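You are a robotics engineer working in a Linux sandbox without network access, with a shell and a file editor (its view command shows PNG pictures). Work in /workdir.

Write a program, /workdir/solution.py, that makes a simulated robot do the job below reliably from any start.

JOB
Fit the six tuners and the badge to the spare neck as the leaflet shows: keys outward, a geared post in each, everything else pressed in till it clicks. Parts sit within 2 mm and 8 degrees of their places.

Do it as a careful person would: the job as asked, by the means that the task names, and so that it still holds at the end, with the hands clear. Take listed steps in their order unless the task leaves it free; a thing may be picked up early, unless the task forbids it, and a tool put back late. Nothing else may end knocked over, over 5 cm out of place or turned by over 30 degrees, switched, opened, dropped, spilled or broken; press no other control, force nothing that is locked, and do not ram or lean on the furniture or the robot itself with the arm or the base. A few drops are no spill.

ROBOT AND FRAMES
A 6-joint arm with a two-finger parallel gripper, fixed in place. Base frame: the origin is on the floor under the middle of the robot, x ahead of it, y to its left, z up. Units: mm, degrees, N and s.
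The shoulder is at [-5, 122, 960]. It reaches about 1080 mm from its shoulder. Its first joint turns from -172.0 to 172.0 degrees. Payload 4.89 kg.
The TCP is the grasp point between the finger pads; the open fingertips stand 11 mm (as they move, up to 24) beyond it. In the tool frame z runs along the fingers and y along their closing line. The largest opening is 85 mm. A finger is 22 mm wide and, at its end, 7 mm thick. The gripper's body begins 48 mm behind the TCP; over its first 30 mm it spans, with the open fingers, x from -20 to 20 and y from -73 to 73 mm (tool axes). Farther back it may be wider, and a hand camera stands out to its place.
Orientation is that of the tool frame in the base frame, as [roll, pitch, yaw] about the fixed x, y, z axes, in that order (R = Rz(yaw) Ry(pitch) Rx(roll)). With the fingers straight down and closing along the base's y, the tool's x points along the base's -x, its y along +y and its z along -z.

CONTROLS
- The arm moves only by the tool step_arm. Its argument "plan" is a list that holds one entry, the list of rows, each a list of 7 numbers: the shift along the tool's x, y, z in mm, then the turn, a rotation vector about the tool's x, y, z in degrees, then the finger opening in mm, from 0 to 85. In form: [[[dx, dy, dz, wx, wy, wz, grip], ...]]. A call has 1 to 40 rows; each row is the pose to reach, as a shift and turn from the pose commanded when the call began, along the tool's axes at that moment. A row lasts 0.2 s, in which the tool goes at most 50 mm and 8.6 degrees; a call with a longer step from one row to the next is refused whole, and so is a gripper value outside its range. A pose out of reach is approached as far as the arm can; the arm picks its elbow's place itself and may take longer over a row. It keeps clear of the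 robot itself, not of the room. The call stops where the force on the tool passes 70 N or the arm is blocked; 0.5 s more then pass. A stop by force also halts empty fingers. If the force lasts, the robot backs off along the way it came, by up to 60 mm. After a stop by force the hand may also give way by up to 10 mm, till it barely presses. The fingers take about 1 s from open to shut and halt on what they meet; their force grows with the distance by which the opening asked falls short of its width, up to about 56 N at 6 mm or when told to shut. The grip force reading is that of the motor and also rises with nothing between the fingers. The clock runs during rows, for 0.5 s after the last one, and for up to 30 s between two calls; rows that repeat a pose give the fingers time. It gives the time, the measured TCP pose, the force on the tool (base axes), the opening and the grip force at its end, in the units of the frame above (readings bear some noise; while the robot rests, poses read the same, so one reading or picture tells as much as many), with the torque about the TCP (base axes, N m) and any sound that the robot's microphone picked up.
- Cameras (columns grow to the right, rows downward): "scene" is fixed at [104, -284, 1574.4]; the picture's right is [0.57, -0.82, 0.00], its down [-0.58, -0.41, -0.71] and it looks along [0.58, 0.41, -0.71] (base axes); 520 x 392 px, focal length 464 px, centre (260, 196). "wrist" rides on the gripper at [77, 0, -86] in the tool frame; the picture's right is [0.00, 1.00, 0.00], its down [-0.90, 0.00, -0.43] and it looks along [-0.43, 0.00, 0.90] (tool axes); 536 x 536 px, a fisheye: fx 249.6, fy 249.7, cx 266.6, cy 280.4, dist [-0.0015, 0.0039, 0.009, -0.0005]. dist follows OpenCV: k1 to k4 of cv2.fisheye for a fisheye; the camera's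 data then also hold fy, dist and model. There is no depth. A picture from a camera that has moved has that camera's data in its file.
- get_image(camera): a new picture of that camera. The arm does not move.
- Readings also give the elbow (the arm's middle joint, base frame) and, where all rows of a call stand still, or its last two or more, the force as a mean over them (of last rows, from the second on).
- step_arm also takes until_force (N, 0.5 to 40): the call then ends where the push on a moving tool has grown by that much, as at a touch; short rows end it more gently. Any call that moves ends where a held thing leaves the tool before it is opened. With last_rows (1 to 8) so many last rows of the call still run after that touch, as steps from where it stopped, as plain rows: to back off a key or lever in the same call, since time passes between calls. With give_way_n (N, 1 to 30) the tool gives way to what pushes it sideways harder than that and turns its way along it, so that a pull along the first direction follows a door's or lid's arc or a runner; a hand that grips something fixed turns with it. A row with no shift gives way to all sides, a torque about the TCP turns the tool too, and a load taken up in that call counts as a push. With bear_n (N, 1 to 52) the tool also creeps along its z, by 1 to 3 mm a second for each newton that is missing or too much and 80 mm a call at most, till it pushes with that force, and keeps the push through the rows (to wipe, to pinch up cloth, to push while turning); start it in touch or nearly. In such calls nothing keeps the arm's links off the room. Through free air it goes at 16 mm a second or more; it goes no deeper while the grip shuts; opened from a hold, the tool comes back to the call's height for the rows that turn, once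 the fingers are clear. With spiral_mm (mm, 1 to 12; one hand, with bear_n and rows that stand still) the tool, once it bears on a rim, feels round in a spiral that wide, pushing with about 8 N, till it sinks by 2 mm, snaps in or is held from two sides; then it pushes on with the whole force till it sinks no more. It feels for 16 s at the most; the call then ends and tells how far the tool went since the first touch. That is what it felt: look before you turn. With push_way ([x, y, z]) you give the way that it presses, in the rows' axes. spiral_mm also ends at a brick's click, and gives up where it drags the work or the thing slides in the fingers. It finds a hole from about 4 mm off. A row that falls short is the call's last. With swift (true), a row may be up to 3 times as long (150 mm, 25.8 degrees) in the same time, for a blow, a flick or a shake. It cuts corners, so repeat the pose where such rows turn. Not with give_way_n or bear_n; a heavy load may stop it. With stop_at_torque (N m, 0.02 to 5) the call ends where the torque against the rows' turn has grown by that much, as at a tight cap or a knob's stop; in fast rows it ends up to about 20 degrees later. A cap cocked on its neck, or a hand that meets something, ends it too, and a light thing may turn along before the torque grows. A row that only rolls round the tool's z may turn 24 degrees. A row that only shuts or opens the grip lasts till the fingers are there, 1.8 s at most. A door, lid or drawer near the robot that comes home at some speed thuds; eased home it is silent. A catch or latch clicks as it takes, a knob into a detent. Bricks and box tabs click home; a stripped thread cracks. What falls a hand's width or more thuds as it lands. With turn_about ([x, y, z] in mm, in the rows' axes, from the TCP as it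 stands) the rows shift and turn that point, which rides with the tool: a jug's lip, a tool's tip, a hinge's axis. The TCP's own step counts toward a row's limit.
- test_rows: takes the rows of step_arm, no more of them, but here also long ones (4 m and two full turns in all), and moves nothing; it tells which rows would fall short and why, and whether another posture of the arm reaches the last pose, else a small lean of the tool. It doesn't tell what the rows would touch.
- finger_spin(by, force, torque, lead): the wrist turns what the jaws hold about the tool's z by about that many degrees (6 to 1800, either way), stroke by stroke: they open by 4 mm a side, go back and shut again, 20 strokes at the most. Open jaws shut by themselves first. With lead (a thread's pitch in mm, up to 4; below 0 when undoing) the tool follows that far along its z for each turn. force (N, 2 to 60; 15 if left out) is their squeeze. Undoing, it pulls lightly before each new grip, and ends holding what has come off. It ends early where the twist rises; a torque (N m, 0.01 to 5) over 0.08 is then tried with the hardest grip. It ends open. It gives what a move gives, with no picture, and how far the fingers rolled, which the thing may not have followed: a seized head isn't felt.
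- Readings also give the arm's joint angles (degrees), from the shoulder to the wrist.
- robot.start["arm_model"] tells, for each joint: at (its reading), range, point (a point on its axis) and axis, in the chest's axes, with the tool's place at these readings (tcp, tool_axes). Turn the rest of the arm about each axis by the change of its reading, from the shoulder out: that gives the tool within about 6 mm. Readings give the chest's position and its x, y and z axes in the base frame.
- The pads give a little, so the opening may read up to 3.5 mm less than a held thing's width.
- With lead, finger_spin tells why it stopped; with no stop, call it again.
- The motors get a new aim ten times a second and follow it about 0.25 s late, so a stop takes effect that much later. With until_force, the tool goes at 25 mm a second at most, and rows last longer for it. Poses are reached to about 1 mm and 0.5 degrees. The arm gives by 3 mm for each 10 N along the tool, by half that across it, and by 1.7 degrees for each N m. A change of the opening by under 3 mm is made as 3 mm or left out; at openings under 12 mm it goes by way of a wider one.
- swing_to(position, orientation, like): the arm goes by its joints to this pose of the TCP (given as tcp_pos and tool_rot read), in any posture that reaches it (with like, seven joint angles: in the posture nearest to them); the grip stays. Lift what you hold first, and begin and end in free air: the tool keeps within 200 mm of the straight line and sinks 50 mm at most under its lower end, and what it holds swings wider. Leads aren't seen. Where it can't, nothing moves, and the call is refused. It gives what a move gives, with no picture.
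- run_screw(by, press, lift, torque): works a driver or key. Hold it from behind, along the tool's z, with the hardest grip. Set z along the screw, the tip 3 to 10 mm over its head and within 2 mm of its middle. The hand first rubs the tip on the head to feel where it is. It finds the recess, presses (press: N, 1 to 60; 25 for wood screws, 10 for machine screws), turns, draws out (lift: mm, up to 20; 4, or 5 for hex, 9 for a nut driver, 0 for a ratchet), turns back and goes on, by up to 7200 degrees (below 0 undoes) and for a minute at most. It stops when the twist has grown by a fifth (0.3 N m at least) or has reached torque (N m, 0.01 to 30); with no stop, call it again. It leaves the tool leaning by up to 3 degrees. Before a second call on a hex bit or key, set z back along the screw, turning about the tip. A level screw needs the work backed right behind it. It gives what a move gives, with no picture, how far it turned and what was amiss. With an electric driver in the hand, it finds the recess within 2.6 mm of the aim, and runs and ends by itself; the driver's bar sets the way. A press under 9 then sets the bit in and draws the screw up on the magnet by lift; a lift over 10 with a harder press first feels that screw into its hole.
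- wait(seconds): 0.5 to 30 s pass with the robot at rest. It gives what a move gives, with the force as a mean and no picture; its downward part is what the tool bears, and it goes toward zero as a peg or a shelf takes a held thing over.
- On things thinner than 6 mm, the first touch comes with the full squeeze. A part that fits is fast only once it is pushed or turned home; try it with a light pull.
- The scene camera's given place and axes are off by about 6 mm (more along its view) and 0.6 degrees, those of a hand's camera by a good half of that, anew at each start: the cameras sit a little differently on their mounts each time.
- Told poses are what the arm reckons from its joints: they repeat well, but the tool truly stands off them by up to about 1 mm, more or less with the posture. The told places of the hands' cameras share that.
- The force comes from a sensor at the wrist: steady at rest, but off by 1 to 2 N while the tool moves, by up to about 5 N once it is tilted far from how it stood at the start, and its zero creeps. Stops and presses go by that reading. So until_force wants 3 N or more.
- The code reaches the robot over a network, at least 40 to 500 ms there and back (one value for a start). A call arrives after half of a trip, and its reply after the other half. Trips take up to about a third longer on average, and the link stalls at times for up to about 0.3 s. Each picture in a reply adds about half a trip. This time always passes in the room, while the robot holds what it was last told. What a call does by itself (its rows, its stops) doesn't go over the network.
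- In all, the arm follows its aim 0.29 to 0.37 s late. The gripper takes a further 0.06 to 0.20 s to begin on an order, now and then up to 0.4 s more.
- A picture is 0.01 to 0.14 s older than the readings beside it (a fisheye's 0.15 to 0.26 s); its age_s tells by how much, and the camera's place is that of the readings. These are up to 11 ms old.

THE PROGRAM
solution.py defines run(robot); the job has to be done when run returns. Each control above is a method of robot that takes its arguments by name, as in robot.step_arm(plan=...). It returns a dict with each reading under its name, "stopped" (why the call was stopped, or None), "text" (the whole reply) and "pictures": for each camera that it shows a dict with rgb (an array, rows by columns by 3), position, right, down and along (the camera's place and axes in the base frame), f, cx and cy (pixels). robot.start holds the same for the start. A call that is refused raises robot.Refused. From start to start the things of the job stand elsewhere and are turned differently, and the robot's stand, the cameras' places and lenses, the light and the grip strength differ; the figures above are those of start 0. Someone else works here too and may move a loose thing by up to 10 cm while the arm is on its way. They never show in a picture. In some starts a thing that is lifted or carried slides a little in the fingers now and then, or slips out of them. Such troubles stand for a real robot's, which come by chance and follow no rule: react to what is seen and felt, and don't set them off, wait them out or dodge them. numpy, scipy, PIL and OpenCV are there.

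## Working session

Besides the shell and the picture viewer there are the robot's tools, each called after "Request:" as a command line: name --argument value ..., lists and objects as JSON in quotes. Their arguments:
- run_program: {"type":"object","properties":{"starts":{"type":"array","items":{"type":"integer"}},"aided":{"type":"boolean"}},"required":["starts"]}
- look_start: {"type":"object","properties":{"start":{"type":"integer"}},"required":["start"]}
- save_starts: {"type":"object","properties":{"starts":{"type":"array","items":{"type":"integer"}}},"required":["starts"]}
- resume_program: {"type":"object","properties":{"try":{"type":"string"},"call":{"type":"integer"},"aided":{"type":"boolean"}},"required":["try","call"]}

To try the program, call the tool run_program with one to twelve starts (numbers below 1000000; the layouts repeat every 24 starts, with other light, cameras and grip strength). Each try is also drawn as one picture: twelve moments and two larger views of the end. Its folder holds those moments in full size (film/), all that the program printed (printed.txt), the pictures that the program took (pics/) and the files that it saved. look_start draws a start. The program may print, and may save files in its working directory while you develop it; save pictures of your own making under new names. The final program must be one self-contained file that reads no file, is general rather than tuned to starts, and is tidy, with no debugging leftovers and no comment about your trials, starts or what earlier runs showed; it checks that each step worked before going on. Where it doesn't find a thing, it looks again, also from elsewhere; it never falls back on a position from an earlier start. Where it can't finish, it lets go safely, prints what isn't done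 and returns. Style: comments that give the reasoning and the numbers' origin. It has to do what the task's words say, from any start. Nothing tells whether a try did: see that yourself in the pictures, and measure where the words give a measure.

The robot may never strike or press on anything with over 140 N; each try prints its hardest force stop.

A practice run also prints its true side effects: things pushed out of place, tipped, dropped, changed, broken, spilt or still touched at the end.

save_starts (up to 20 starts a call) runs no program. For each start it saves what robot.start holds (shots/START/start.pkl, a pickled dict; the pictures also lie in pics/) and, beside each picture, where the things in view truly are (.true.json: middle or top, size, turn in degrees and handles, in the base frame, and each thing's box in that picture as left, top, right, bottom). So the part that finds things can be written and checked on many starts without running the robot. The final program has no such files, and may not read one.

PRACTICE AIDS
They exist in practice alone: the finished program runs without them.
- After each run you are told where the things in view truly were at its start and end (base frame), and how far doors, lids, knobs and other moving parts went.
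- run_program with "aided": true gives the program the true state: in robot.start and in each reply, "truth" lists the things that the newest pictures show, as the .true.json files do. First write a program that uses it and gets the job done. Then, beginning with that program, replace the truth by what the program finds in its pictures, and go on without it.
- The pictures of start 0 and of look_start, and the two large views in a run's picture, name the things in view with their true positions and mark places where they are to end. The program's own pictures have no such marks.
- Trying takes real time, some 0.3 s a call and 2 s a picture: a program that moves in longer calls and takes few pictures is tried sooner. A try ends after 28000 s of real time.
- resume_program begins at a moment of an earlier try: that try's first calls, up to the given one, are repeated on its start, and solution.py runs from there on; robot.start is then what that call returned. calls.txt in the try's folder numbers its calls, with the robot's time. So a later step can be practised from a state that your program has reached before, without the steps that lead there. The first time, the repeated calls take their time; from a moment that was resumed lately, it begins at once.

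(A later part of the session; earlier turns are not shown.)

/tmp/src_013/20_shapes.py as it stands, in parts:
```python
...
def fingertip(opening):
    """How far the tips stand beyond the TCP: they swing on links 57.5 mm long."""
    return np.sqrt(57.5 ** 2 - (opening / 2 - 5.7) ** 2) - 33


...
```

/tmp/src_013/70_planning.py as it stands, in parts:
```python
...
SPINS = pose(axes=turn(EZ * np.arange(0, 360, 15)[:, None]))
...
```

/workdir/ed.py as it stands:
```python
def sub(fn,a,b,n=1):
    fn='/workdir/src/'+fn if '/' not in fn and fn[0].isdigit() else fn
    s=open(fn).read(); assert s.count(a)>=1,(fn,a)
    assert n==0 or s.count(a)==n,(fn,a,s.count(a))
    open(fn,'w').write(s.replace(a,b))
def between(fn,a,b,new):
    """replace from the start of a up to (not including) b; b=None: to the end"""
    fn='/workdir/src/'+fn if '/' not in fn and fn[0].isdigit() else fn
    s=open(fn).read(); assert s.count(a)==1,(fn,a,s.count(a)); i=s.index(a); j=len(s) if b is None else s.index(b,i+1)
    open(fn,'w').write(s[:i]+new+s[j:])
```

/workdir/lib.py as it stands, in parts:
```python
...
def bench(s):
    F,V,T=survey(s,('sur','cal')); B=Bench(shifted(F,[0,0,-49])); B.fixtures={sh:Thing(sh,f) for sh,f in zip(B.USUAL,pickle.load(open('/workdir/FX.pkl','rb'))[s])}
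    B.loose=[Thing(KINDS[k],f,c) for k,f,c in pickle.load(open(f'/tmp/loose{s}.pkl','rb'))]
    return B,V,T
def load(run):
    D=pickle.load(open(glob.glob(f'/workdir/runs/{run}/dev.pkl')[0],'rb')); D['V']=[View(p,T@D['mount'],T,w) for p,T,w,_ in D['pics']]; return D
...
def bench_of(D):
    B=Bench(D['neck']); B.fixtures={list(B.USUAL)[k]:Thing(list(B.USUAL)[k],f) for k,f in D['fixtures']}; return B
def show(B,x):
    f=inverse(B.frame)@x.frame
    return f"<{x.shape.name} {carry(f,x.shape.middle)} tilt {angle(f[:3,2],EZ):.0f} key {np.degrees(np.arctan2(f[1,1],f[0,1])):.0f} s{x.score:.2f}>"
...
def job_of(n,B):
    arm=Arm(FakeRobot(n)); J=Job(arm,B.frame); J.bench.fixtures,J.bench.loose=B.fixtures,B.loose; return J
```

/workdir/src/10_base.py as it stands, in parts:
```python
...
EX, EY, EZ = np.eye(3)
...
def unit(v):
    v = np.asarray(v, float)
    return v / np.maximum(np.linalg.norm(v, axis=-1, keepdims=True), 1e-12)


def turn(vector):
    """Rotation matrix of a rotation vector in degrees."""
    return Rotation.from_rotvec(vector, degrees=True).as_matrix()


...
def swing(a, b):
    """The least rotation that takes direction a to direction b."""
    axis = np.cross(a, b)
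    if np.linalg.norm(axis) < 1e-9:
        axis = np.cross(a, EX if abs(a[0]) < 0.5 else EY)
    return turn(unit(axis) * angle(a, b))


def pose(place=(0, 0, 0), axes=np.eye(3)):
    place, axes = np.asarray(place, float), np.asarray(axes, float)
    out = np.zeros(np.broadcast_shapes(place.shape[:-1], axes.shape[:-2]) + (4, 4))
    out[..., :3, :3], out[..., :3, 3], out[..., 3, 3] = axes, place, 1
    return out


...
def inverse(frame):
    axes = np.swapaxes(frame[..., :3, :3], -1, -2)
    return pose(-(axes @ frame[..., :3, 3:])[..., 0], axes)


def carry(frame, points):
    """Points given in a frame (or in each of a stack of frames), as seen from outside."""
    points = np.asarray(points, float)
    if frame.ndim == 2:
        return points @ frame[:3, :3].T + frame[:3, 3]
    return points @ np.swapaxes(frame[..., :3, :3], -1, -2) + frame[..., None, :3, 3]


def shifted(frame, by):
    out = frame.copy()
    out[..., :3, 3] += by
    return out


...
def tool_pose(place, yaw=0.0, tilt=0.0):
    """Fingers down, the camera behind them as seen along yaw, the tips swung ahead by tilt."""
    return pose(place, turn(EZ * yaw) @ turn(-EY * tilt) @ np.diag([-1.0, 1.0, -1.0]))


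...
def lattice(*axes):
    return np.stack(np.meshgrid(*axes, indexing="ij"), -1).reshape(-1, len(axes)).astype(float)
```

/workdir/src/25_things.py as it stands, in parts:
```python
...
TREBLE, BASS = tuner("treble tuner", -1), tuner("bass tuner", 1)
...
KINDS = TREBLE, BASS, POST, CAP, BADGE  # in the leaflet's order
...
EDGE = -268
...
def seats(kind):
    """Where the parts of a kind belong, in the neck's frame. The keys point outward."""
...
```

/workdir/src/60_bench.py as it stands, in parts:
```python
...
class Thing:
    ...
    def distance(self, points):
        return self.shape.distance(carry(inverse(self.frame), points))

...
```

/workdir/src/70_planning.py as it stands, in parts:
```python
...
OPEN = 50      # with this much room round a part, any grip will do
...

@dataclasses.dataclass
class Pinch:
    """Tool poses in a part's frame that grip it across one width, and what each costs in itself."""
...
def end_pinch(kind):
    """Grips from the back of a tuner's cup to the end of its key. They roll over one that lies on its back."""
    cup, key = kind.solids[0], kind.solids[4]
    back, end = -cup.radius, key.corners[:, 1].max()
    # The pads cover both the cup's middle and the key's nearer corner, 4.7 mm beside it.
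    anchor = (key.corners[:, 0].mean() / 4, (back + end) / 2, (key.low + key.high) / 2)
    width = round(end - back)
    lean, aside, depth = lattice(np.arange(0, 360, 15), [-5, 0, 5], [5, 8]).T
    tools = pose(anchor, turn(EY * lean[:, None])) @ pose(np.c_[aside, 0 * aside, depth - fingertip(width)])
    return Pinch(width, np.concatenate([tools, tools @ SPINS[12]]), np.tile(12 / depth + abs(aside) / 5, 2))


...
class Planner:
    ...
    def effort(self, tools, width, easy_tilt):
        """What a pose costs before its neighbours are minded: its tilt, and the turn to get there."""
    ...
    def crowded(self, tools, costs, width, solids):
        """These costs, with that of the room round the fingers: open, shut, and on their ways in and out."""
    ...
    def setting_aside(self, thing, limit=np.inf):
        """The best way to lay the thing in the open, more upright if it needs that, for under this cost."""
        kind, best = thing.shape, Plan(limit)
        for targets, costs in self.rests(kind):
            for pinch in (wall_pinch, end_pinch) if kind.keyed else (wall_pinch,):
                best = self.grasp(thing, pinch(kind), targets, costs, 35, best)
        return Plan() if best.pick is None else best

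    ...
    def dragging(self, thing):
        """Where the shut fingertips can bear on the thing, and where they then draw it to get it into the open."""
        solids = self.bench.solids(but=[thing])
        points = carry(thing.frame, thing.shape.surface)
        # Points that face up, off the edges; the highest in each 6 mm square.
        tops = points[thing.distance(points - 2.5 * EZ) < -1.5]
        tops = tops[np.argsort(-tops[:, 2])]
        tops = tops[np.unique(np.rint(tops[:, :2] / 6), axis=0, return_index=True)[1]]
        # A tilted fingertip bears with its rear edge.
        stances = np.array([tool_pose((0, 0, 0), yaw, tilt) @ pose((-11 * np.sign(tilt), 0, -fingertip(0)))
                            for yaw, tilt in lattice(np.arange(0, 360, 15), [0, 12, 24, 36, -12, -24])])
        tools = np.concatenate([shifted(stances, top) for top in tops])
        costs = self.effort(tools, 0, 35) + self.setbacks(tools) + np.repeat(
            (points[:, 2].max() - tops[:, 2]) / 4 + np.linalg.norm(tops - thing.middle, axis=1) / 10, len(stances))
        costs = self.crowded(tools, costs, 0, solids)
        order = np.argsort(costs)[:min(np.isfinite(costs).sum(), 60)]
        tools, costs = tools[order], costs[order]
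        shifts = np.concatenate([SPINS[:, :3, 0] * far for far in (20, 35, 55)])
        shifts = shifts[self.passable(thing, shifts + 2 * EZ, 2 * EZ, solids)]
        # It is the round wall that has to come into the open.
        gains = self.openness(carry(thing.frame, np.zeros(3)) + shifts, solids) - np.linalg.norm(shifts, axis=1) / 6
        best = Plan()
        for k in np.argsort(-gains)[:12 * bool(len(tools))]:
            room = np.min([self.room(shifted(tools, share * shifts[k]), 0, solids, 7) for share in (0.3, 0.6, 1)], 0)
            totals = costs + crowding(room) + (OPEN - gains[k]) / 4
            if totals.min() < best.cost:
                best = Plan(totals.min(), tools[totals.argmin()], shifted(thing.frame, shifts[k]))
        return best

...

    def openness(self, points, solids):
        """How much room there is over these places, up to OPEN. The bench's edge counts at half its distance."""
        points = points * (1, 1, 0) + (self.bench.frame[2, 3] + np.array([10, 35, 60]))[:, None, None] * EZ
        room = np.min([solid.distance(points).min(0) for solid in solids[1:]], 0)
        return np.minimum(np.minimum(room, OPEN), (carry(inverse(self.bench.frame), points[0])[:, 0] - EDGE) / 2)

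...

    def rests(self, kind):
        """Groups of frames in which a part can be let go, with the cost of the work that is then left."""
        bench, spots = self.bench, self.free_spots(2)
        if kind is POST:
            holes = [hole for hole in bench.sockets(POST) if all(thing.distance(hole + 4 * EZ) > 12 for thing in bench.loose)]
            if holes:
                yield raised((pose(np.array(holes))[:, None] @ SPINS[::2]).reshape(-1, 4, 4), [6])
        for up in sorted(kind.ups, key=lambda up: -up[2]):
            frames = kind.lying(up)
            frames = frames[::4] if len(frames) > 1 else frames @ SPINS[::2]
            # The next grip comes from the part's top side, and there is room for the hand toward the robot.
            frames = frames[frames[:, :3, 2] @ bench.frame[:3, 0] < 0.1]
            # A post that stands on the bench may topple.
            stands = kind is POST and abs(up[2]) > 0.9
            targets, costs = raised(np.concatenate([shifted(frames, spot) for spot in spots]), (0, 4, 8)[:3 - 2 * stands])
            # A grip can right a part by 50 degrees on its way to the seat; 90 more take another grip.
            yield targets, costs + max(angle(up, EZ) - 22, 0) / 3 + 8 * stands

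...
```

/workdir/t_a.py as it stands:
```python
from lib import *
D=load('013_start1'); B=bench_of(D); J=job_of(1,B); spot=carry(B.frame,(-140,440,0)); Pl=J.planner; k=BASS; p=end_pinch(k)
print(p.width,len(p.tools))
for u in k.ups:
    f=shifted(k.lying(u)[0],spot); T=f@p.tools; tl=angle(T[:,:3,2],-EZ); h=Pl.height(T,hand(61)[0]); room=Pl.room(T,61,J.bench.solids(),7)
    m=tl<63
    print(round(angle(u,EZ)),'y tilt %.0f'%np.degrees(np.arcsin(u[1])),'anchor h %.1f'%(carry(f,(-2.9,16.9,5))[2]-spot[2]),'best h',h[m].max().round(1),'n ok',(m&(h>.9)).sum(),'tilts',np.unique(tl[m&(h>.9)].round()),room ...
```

```bash
cd /workdir && export OMP_NUM_THREADS=1 OPENBLAS_NUM_THREADS=1; python - <<'E'
from ed import *
P='70_planning.py'
between(P,'''    """Grips from the back of a tuner''','@dataclasses.dataclass\nclass Plan','''    """Grips from the back of a tuner's cup to its key's farthest corner. They roll over one that lies on its back."""
    cup, key = kind.solids[0], kind.solids[4]
    corner = np.r_[max(key.corners, key=np.linalg.norm), 0]
    width = round(np.linalg.norm(corner) + cup.radius)
    anchor = pose(corner - unit(corner) * width / 2 + EZ * (key.low + key.high) / 2, swing(EY, corner))
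    lean, aside, depth = lattice(np.arange(0, 360, 15), [-7, 0, 7], [2, 4, 7]).T
    tools = anchor @ pose(axes=turn(EY * lean[:, None])) @ pose(np.c_[aside, 0 * aside, depth - fingertip(width)])
    # Either finger may take the key.
    return Pinch(width, np.concatenate([tools, tools @ SPINS[12]]), np.tile(12 / depth + abs(aside) / 5, 2))


''')
between(P,'''    def openness(''','''    def rests(''','''    def openness(self, points, solids, enough):
        """How much room there is over these places. The bench's edge counts at 0.7 of its distance."""
        points = points * (1, 1, 0) + (self.bench.frame[2, 3] + np.array([10, 35, 60]))[:, None, None] * EZ
        room = np.min([solid.distance(points).min(0) for solid in solids[1:]], 0)
        return np.minimum(np.minimum(room, enough), 0.7 * (carry(inverse(self.bench.frame), points[0])[:, 0] - EDGE))

    def free_spots(self, count, but):
        """Open places on the near side of the bench, to lay a part down, with room for a hand that leans."""
        spots = carry(self.bench.frame, lattice(np.arange(-215, -70, 10), np.arange(-130, 520, 10), [0]))
        far = np.maximum(np.linalg.norm(spots - self.arm.linkage.base, axis=1) - 850, 0)
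        merit, chosen = self.openness(spots, self.bench.solids(but), 85) - far / 3, []
        for _ in range(count):
            chosen.append(spots[merit.argmax()])
            merit[np.linalg.norm(spots - chosen[-1], axis=1) < 100] = -np.inf
        return chosen

''')
sub(P,'''    def rests(self, kind):''','''    def rests(self, thing):''')
sub(P,'''        bench, spots = self.bench, self.free_spots(2)''','''        bench, kind, spots = self.bench, thing.shape, self.free_spots(2, [thing])''')
sub(P,'''if all(thing.distance(hole + 4 * EZ) > 12 for thing in bench.loose)]''','''if all(one.distance(hole + 4 * EZ) > 12 for one in bench.loose)]''')
sub(P,'self.rests(kind):','self.rests(thing):')
sub(P,'+ shifts, solids) - np','+ shifts, solids, OPEN) - np')
E
sed -i 's/hand(61)/hand(65)/; s/room(T,61/room(T,65/; s/h\[m\].max()/h[m].max(initial=-9)/' t_a.py; python t_a.py
cat > t_c.py <<'E'
from lib import *
for r,pos in (('013_start1',(-51.9,-73.6)),('013_start1',(59.7,-41.7)),('013_start4',(71.9,13))):
    D=load(r); B=bench_of(D); L=[Thing(KINDS[k],f,s) for k,f,s in pickle.load(open(f'/tmp/close_{r}.pkl','rb'))]
    x=min(L,key=lambda t:np.linalg.norm(carry(inverse(B.frame),t.middle)[:2]-pos)); B.loose=[x]; J=job_of(int(r[-1]),B); self=J.planner; thing=x
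    J.bench.fitted=[Thing(kind, B.frame @ seat) for kind in (TREBLE, BASS) for seat in seats(kind)]
    solids = self.bench.solids(but=[thing]); points = carry(thing.frame, thing.shape.surface)
    tops = points[thing.distance(points - 2.5 * EZ) < -1.5]; tops = tops[np.argsort(-tops[:, 2])]; tops = tops[np.unique(np.rint(tops[:, :2] / 6), axis=0, return_index=True)[1]]
    print(show(B,x),len(tops)); 
    A=lattice(np.arange(0, 360, 15), [0, 12, 24, 36, -12, -24,-36,48])
    stances = np.array([tool_pose((0, 0, 0), yaw, tilt) @ pose((-11 * np.sign(tilt), 0, -fingertip(0))) for yaw, tilt in A])
    for top in tops:
        T=shifted(stances,top); e=self.effort(T,0,35); r0=self.room(T,0,solids,7); c=self.crowded(T,e,0,solids); r1=self.room(T@pose(-30*EZ),0,solids,7)
        print(carry(inverse(B.frame),top),np.isfinite(e).sum(),'room %.1f'%r0.max(),A[r0.argmax()],'with back %.1f'%np.minimum(r0,r1).max(),'crowded %.1f'%c.min())
E
python t_c.py
```

```text
56 432
21 y tilt -8 anchor h 12.1 best h 0.5 n ok 0 tilts [] -9.0
47 y tilt 7 anchor h 13.7 best h 4.1 n ok 32 tilts [10. 17. 19. 30. 33. 44. 47.] 4.1
16 y tilt -16 anchor h 10.7 best h -0.6 n ok 0 tilts [] -9.0
50 y tilt -20 anchor h 9.7 best h 10.4 n ok 106 tilts [ 6. 10. 21. 25. 35. 40. 50. 55.] 7.0
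109 y tilt -20 anchor h 8.6 best h 10.9 n ok 110 tilts [ 5. 11. 19. 26. 34. 41. 49. 56.] 7.0
169 y tilt -10 anchor h 8.1 best h 0.8 n ok 0 tilts [] -9.0
90 y tilt 80 anchor h 25.2 best h -9.0 n ok 0 tilts [] -9.0
<post [-51.9 -73.6   5.6] tilt 86 key -142 s0.54> 11
[-64.5 -57.7   7.1] 175 room 0.7 [ 0. 48.] with back 0.7 crowded inf
[-58.5 -65.2   7.8] 176 room 1.4 [ 0. 48.] with back 1.4 crowded inf
[-63.  -59.5   7.2] 175 room 0.8 [ 0. 48.] with back 0.8 crowded inf
[-52.6 -72.7   8.5] 178 room -0.1 [15. 48.] with back -0.1 crowded inf
[-46.7 -80.2   9.2] 179 room -2.3 [330.  48.] with back -2.3 crowded inf
[-48.2 -78.3   9. ] 179 room -2.6 [15. 48.] with back -2.6 crowded inf
[-43.1 -91.8  11.8] 180 room -2.1 [15. 48.] with back -2.1 crowded inf
[-41.1 -87.3  13.4] 180 room -4.6 [45. 48.] with back -4.8 crowded inf
[-40.6 -84.1  12.8] 180 room -4.9 [30. 48.] with back -5.3 crowded inf
[-39.7 -89.   13.5] 180 room -4.4 [45. 48.] with back -5.7 crowded inf
[-37.6 -84.7  11.7] 180 room -5.7 [30. 48.] with back -5.8 crowded inf
<cap [ 59.7 -41.7   4. ] tilt 0 key 90 s0.67> 10
[ 52.6 -46.3   8. ] 173 room -4.0 [ 15. -36.] with back -4.1 crowded inf
[ 50.2 -41.5   8. ] 173 room -3.8 [ 30. -36.] with back -4.1 crowded inf
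[ 52.6 -36.7   8. ] 173 room -3.0 [ 30. -36.] with back -4.0 crowded inf
[ 59.8 -51.2   8. ] 171 room -3.1 [15. 12.] with back -3.1 crowded inf
[ 57.4 -48.7   8. ] 172 room -3.1 [240.  48.] with back -3.5 crowded inf
[ 57.4 -41.5   8. ] 171 room -2.6 [ 45. -36.] with back -2.6 crowded inf
[ 57.4 -36.7   8. ] 170 room -2.6 [315. -36.] with back -2.6 crowded inf
[ 62.2 -48.8   8. ] 170 room -2.4 [240.  36.] with back -2.4 crowded inf
[ 62.2 -41.6   8. ] 167 room -1.3 [ 60. -36.] with back -2.1 crowded inf
[ 62.2 -36.8   8. ] 167 room -1.4 [225.  24.] with back -1.8 crowded inf
<post [71.9 13.   5.4] tilt 85 key -25 s0.47> 11
[63.2 -5.3  6.7] 158 room -2.4 [120.  24.] with back -2.7 crowded inf
[65.3 -1.   7.1] 157 room -2.3 [315. -24.] with back -2.4 crowded inf
[66.3  1.2  7.3] 157 room -1.5 [315. -24.] with back -2.2 crowded inf
[68.3  5.5  7.7] 156 room -1.8 [ 75. -24.] with back -1.8 crowded inf
[71.4 12.   8.2] 153 room -0.7 [105.  36.] with back -1.9 crowded inf
[72.5 14.1  8.4] 153 room -1.9 [ 75. -24.] with back -2.3 crowded inf
[74.5 18.5  8.8] 153 room -0.1 [  0. -24.] with back -2.0 crowded inf
[76.6 22.8  9.2] 153 room 0.6 [  0. -24.] with back -1.2 crowded inf
[78.5 26.7 13. ] 149 room 2.7 [345. -24.] with back 1.3 crowded inf
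[78.3 31.8 13. ] 149 room 0.4 [345. -24.] with back -1.8 crowded inf
[80.4 30.8 13.4] 149 room 2.2 [345. -24.] with back -0.7 crowded inf
```

```bash
cd /workdir && wc -l src/*.py && cat src/10_base.py src/20_shapes.py src/25_things.py
```

```text
   94 src/10_base.py
  189 src/20_shapes.py
  104 src/25_things.py
   97 src/30_view.py
  144 src/40_matching.py
  141 src/50_arm.py
   62 src/55_neck.py
  231 src/60_bench.py
  365 src/70_planning.py
  168 src/75_worker.py
  203 src/80_job.py
 1798 total
import copy
import dataclasses
import functools
import itertools

import cv2
import numpy as np
from scipy import ndimage
from scipy.linalg import block_diag, eigvalsh
from scipy.optimize import least_squares
from scipy.spatial import ConvexHull
from scipy.spatial.transform import Rotation

EX, EY, EZ = np.eye(3)


# ---------------------------------------------------------------- geometry
# Poses are 4 x 4 matrices; most helpers also take stacks of them.

def unit(v):
    v = np.asarray(v, float)
    return v / np.maximum(np.linalg.norm(v, axis=-1, keepdims=True), 1e-12)


def turn(vector):
    """Rotation matrix of a rotation vector in degrees."""
    return Rotation.from_rotvec(vector, degrees=True).as_matrix()


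def turn_of(matrix):
    return Rotation.from_matrix(matrix).as_rotvec(degrees=True)


def angle(a, b):
    return np.degrees(np.arccos(np.clip((unit(a) * unit(b)).sum(-1), -1, 1)))


def swing(a, b):
    """The least rotation that takes direction a to direction b."""
    axis = np.cross(a, b)
    if np.linalg.norm(axis) < 1e-9:
        axis = np.cross(a, EX if abs(a[0]) < 0.5 else EY)
    return turn(unit(axis) * angle(a, b))


def pose(place=(0, 0, 0), axes=np.eye(3)):
    place, axes = np.asarray(place, float), np.asarray(axes, float)
    out = np.zeros(np.broadcast_shapes(place.shape[:-1], axes.shape[:-2]) + (4, 4))
    out[..., :3, :3], out[..., :3, 3], out[..., 3, 3] = axes, place, 1
    return out


def flat_pose(x, y, z, yaw=0.0):
    return pose((x, y, z), turn(EZ * yaw))


def yaw_of(frame):
    return np.degrees(np.arctan2(frame[1, 0], frame[0, 0]))


def inverse(frame):
    axes = np.swapaxes(frame[..., :3, :3], -1, -2)
    return pose(-(axes @ frame[..., :3, 3:])[..., 0], axes)


def carry(frame, points):
    """Points given in a frame (or in each of a stack of frames), as seen from outside."""
    points = np.asarray(points, float)
    if frame.ndim == 2:
        return points @ frame[:3, :3].T + frame[:3, 3]
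    return points @ np.swapaxes(frame[..., :3, :3], -1, -2) + frame[..., None, :3, 3]


def shifted(frame, by):
    out = frame.copy()
    out[..., :3, 3] += by
    return out


def nudged(frame, step):
    """The frame shifted by step[:3] (mm) and turned about its origin by step[3:] (degrees)."""
    return pose(frame[:3, 3] + step[:3], turn(step[3:]) @ frame[:3, :3])


def tool_pose(place, yaw=0.0, tilt=0.0):
    """Fingers down, the camera behind them as seen along yaw, the tips swung ahead by tilt."""
    return pose(place, turn(EZ * yaw) @ turn(-EY * tilt) @ np.diag([-1.0, 1.0, -1.0]))


SPINS = pose(axes=turn(EZ * np.arange(0, 360, 15)[:, None]))


def lattice(*axes):
    return np.stack(np.meshgrid(*axes, indexing="ij"), -1).reshape(-1, len(axes)).astype(float)


# ---------------------------------------------------------------- shapes

class Solid:
    """A disc (section: radius) or convex polygon (section: corners), drawn out along a frame's z."""

    def __init__(self, section, low, high, frame=np.eye(4)):
        self.low, self.high, self.frame, self.back = low, high, frame, inverse(frame)
        self.round = np.isscalar(section)
        if self.round:
            self.radius = section
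        else:
            corners = np.array(section, float)
            hull = ConvexHull(corners)
            self.corners, self.planes = corners[hull.vertices], hull.equations

    def placed(self, frame):
        moved = copy.copy(self)
        moved.frame = frame @ self.frame
        moved.back = inverse(moved.frame)
        return moved

    def distance(self, points):
        """Signed distance, never too large."""
        p = carry(self.back, points)
        side = (np.hypot(p[..., 0], p[..., 1]) - self.radius if self.round
                else (p[..., :2] @ self.planes[:, :2].T + self.planes[:, 2]).max(-1))
        end = np.maximum(self.low - p[..., 2], p[..., 2] - self.high)
        return np.where((side > 0) & (end > 0), np.hypot(side, end), np.maximum(side, end))

    def hides(self, points, eye, skin=0.2):
        """Whether the lines from the points to the eye pass through it, deeper than the skin."""
        p = carry(self.back, points)
        ray = carry(self.back, eye) - p + 1e-7
        a, b = (self.low + skin - p[:, 2]) / ray[:, 2], (self.high - skin - p[:, 2]) / ray[:, 2]
        enter, leave = np.maximum(np.minimum(a, b), 0), np.minimum(np.maximum(a, b), 1)
        if self.round:
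            square = (ray[:, :2] ** 2).sum(1)
            middle = -(p[:, :2] * ray[:, :2]).sum(1) / square
            half = middle ** 2 - ((p[:, :2] ** 2).sum(1) - (self.radius - skin) ** 2) / square
            half = np.sqrt(np.maximum(half, 0))
            return np.maximum(enter, middle - half) < np.minimum(leave, middle + half)
        rate = ray[:, :2] @ self.planes[:, :2].T
        cross = -(p[:, :2] @ self.planes[:, :2].T + self.planes[:, 2] + skin) / rate
        return (np.maximum(enter, np.where(rate < 0, cross, 0).max(1))
                < np.minimum(leave, np.where(rate > 0, cross, 1).min(1)))

    def rim(self, spacing):
        """Points round the section, with their tangents."""
        if self.round:
            around = np.linspace(0, 2 * np.pi, max(int(6.3 * self.radius / spacing), 8), endpoint=False)
            spokes = np.c_[np.cos(around), np.sin(around), 0 * around]
            return self.radius * spokes, np.cross(EZ, spokes)
        corners = np.c_[self.corners, np.zeros(len(self.corners))]
        sides = [line(a, b, spacing) for a, b in zip(corners, np.roll(corners, -1, 0))]
        return [np.vstack(column) for column in zip(*sides)]

    def edges(self, eye, spacing):
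        """Points on its edges and, if it is round, on its outline from the eye, with tangents."""
        points, tangents = self.rim(spacing)
        pieces = [(points + EZ * z, tangents) for z in {self.low, self.high}]
        if self.high > self.low:
            if self.round:
                x, y, _ = carry(self.back, eye)
                off = np.arccos(min(self.radius / max(np.hypot(x, y), 1e-9), 1))
                sides = np.arctan2(y, x) + np.array([off, -off])
                feet = self.radius * np.c_[np.cos(sides), np.sin(sides)]
            else:
                feet = self.corners
            pieces += [line((*foot, self.low), (*foot, self.high), spacing) for foot in feet]
        points, tangents = (np.vstack(column) for column in zip(*pieces))
        return carry(self.frame, points), tangents @ self.frame[:3, :3].T

    def surface(self, spacing):
        """Points all over it, the corners among them."""
        rim = self.rim(spacing)[0]
        if not self.round:
            rim = np.vstack([rim, np.c_[self.corners, np.zeros(len(self.corners))]])
        levels = np.linspace(self.low, self.high, int(np.ceil((self.high - self.low) / spacing)) + 1)
        spans = [np.arange(a + spacing * 0.7, b, spacing) for a, b in zip(rim.min(0)[:2], rim.max(0)[:2])]
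        ends = carry(self.frame, lattice(*spans, [self.low, self.high]))
        return np.vstack([carry(self.frame, rim + EZ * z) for z in levels] + [ends[self.distance(ends) < 0.01]])


def line(start, end, spacing):
    start, end = np.array(start, float), np.array(end, float)
    count = max(round(np.linalg.norm(end - start) / spacing), 1)
    share = (np.arange(count)[:, None] + 0.5) / count
    return start + share * (end - start), np.tile(unit(end - start), (count, 1))


class Stroke:
    """A straight edge on its own."""

    def __init__(self, start, end):
        self.ends = start, end

    def edges(self, eye, spacing):
        return line(*self.ends, spacing)


def rod(radius, low, high, x=0.0, y=0.0):
    return Solid(radius, low, high, pose((x, y, 0)))


def ring(radius, z, x=0.0, y=0.0):
    return rod(radius, z, z, x, y)


def box(xs, ys, zs):
    return Solid(lattice(xs, ys), *zs)


def side_profile(corners, low, high):
    """A polygon in (y, z), drawn out along x."""
    return Solid(corners, low, high, pose(axes=np.array([EY, EZ, EX]).T))


def leaning_profile(corners, low, high):
    """A polygon in (z, x), drawn out along y."""
    return Solid(corners, low, high, pose(axes=np.array([EZ, EX, EY]).T))


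def mirrored(corners):
    return [(side * x, y) for x, y in corners for side in (1, -1)]


class Shape:
    """Solids, and marks such as the rims of holes. Unseen solids only take up room."""

    def __init__(self, solids, marks=(), spacing=1.6, unseen=()):
        self.drawn, self.solids = [*solids, *marks], [*solids, *unseen]
        self.spacing = spacing

    def distance(self, points):
        return np.min([solid.distance(points) for solid in self.solids], 0)

    def hides(self, points, eye):
        return np.any([solid.hides(points, eye) for solid in self.solids], 0)

    def outline(self, eye):
        """Points on the edges that an eye at this place sees, with their tangents."""
        points, tangents = (np.vstack(column) for column in
                            zip(*(solid.edges(eye, self.spacing) for solid in self.drawn)))
        shown = ~self.hides(points, eye) & (abs((tangents * unit(eye - points)).sum(1)) < 0.95)
        return points[shown], tangents[shown]

    def surface(self):
        points = np.vstack([solid.surface(1.5 * self.spacing) for solid in self.solids])
        return points[self.distance(points) > -0.01]

    def hull(self):
        return self.surface[ConvexHull(self.surface).vertices]

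    def bounds(self):
        return np.array([self.surface.min(0), self.surface.max(0)])

    @property
    def middle(self):
        return self.bounds.mean(0)


def fingertip(opening):
    """How far the tips stand beyond the TCP: they swing on links 57.5 mm long."""
    return np.sqrt(57.5 ** 2 - (opening / 2 - 5.7) ** 2) - 33


@functools.cache
def hand(opening):
    """The gripper and camera in the tool frame: the given sizes, and outlines taken from pictures."""
    gap, tip = opening / 2, fingertip(opening)
    fingers, links = [], []
    for side in (1, -1):
        def profile(corners, half):
            return side_profile([(side * y, z) for y, z in corners], -half, half)

        fingers += [profile(lattice([gap, gap + 7], [tip - 38, tip]), 11),
                    profile([(gap + 7, tip - 3), (gap + 13, tip - 8), (gap + 15, tip - 38), (gap + 7, tip - 38)], 7.5)]
        links += [profile([(gap, tip - 38), (gap + 15, tip - 30), (gap + 32, tip - 45), (gap + 30, tip - 58),
                           (gap, tip - 50)], 14),
                  profile([(gap + 2, tip - 41), (gap + 16, tip - 44), (min(gap + 36, 73), tip - 58), (73, -66),
                           (70, -85), (4, -85), (4, -60)], 20)]
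    body = [box((-20, 20), (-38, 38), (-80, -48)), rod(43, -200, -75), box((-56, -28), (-28, 28), (-150, -78)),
            box((30, 104), (-22, 22), (-135, -90)), box((62, 104), (-22, 22), (-90, -77))]
    return Shape(fingers, spacing=2.0), Shape(links, spacing=5.0), Shape(body, spacing=8.0)


# ---------------------------------------------------------------- the things of the job
# All sizes were measured in close pictures from several sides.

class Kind(Shape):
    """A kind of part. Its z is the axis it is fitted along; z = 0 is the face that rests on its seat.

    wall is the round wall to grip (radius, low, high) and lead how far the part travels inside
    its seat. ups tells which of its directions points up in each way it can lie on a level face.
    Only a keyed part has a right way round.
    """

    def __init__(self, name, count, solids, marks, wall, lead, ups, keyed=False):
        super().__init__(solids, marks)
        self.name, self.count, self.wall, self.lead = name, count, wall, lead
        self.ups, self.keyed = unit(ups), keyed
        self.spins = SPINS[:1] if keyed else SPINS  # the turns that leave it looking the same

    def lying(self, up):
        """Its frames all the way round with this direction up, on z = 0, the middle over the origin."""
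        # 7.5 degrees move no point of a part by more than twice the blur of an edge.
        yaws = np.arange(0, 360, 7.5 if self.keyed or abs(up[2]) < 0.999 else 360)
        axes = turn(EZ * yaws[:, None]) @ swing(up, EZ)
        places = -axes @ self.middle
        places[:, 2] = -(self.hull @ up).min()
        return pose(places, axes)


def tuner(name, side):
    """The key points along y. A bass tuner (side 1) has its barrel at -x and its locating tab at +x."""
    barrel = pose((-11.5 * side, 0, 5), turn(-90 * EX))
    key = [(x - 11.5 * side, y) for x, y in mirrored([(3.9, 25.5), (10.8, 33.3), (6.85, 42.9)])]
    solids = [rod(9.1, 0, 14.7), rod(4.8, -9.7, 0), Solid(4, -6.5, 17.4, barrel), Solid(2, 17.4, 25.5, barrel),
              Solid(key, 2.25, 7.75), rod(3.6, 0, 2.5, 12.1 * side, -4), rod(1.3, -4, 0, 12.1 * side, -4)]
    # The faces of its convex hull on which it balances.
    ups = np.array([(0.33, -0.14, 0.93), (0.72, 0.13, 0.68), (0.07, -0.27, 0.96), (-0.69, -0.35, 0.64),
                    (-0.88, -0.34, -0.33), (0.03, -0.18, -0.98), (0.17, 0.98, 0)]) * (side, 1, 1)
    return Kind(name, 3, solids, [ring(6.8, 14.7)], (9.1, 0, 14.7), 10, ups, keyed=True)


TREBLE, BASS = tuner("treble tuner", -1), tuner("bass tuner", 1)
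POST = Kind("post", 6, [rod(6.5, 0, 9), rod(3, -36, 0)], [], (6.4, 0, 9), 36, [EZ, (1, 0, 0.09), -EZ])
CAP = Kind("cap", 6, [rod(11.2, -5, 3)], [ring(9.2, -5)], (11.2, -5, 3), 5, [EZ, -EZ, EX])
BADGE = Kind("badge", 1, [rod(11, 0, 8), rod(5.8, -6, 0)], [ring(7.3, 8)], (11, 0, 8), 6,
             [EZ, (0.74, 0, 0.67), -EZ, EX])
KINDS = TREBLE, BASS, POST, CAP, BADGE  # in the leaflet's order

# The neck's frame: on the bench, under the middle of the six bores, x away from the robot, y to the heel.
HEAD_TOP = 49
BORES = lattice([22, -22], [-44.1, 0, 44.1], [HEAD_TOP])
BADGE_HOLE = np.array([0, -83.1, HEAD_TOP])
NECK_OUTLINE = [(0, -108), (25, -100), (43, -84), (39, 0), (41, 66), (22, 95), (28, 535)]  # half width, y
HEAD_HOLES = Shape([], [ring(4.7, z, x, y) for x, y, z in BORES] + [ring(6, HEAD_TOP, *BADGE_HOLE[:2])]
                   + [ring(1.55, z, x - 4 * np.sign(x), y + 12) for x, y, z in BORES],
                   spacing=1.3, unseen=[box((-40, 40), (-90, 60), (40, 48))])
# The head on its prop, the half-round back, and the two clamps that hold it off the bench.
NECK = Shape([Solid(mirrored(NECK_OUTLINE[:6]), 33, HEAD_TOP), box((-20, 20), (-105, -70), (0, 34))]
             + [leaning_profile([(z, x * half) for x, z in mirrored([(1, 18), (1, 32), (0.8, 41), (0.45, 47)])], *ys)
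                for half, ys in ((24, (80, 210)), (25.5, (210, 330)), (27, (330, 440)), (29, (440, 537)))]
             + [solid for y in (150, 420) for solid in
                (box((-45, 45), (y - 18, y + 18), (0, 20)), box((-44, 44), (y - 10, y + 10), (45, 53)),
                 rod(4.5, 0, 56, -36, y), rod(4.5, 0, 56, 36, y))], spacing=4.0)


class Holder(Shape):
    """A loose wooden holder; sockets tells where each kind of part may stand in it."""

    def __init__(self, solids, marks, sockets, unseen=()):
        super().__init__(solids, marks, 3.0, unseen)
        self.sockets = sockets


TRAY_HOLES = lattice([0], np.arange(-125, 126, 50), [20])
RACK_ROW = np.arange(-107.5, 108, 43)
TRAY = Holder([box((-48, 48), (-155, 155), (0, 20))], [ring(4.75, z, x, y) for x, y, z in TRAY_HOLES],
              {TREBLE: TRAY_HOLES, BASS: TRAY_HOLES})
RACK = Holder([box((-130, 130), (7, 48), (0, 40)), box((-130, 130), (-48, 7), (0, 11))],
              [ring(3.3, 40, x, 28) for x in RACK_ROW],
              {POST: lattice(RACK_ROW, [28], [40]), CAP: lattice(RACK_ROW, [-24.5], [24])})
BLOCK = Holder([box((-22.5, 22.5), (-22.5, 22.5), (0, 14))], [ring(6, 14)], {BADGE: np.array([[0.0, 0, 14]])})
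# The leaflet is an A3 tent card. It is found by its foot, the only part that every view shows.
LEAFLET = Shape([], [Stroke((0, -211, 0), (0, 211, 0))] + [Stroke((0, y, 0), (28, y, 60)) for y in (-211, 211)],
                4.0, [leaning_profile([(0, 0), (272, 127), (0, 218)], -211, 211)])
# What the hand must stay out of: the bench itself, the drum sampler with its leads and its sign
# beside the neck's tip, the walls behind and to the left, and the cupboard in that corner.
EDGE = -268
BENCH_TOP = box((EDGE, 425), (-1000, 690), (-40, 0))
SURROUNDINGS = Shape([
    box((-42, 104), (-700, -422), (0, 80)), box((128, 312), (-700, -271), (0, 4)),
    leaning_profile([(76, 124), (70, 134), (338, 294), (345, 280)], -700, -271), box((128, 312), (-700, -335), (0, 80)),
    box((440, 600), (-1000, 900), (-700, 1500)), box((-1500, 600), (685, 900), (-700, 1500)),
    box((-1500, -415), (490, 900), (-700, 1500))], spacing=60.0)


def seats(kind):
    """Where the parts of a kind belong, in the neck's frame. The keys point outward."""
    if kind is BADGE:
        return [pose(BADGE_HOLE)]
    if kind.keyed:
        side = 1 if kind is TREBLE else -1
        return [flat_pose(*bore, -90 * side) for bore in BORES if bore[0] * side > 0]
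    # A post's gear lies on the cup's floor, a cap on its rim.
    return [pose(bore + EZ * (5.7 if kind is POST else 14.9)) for bore in BORES]
```

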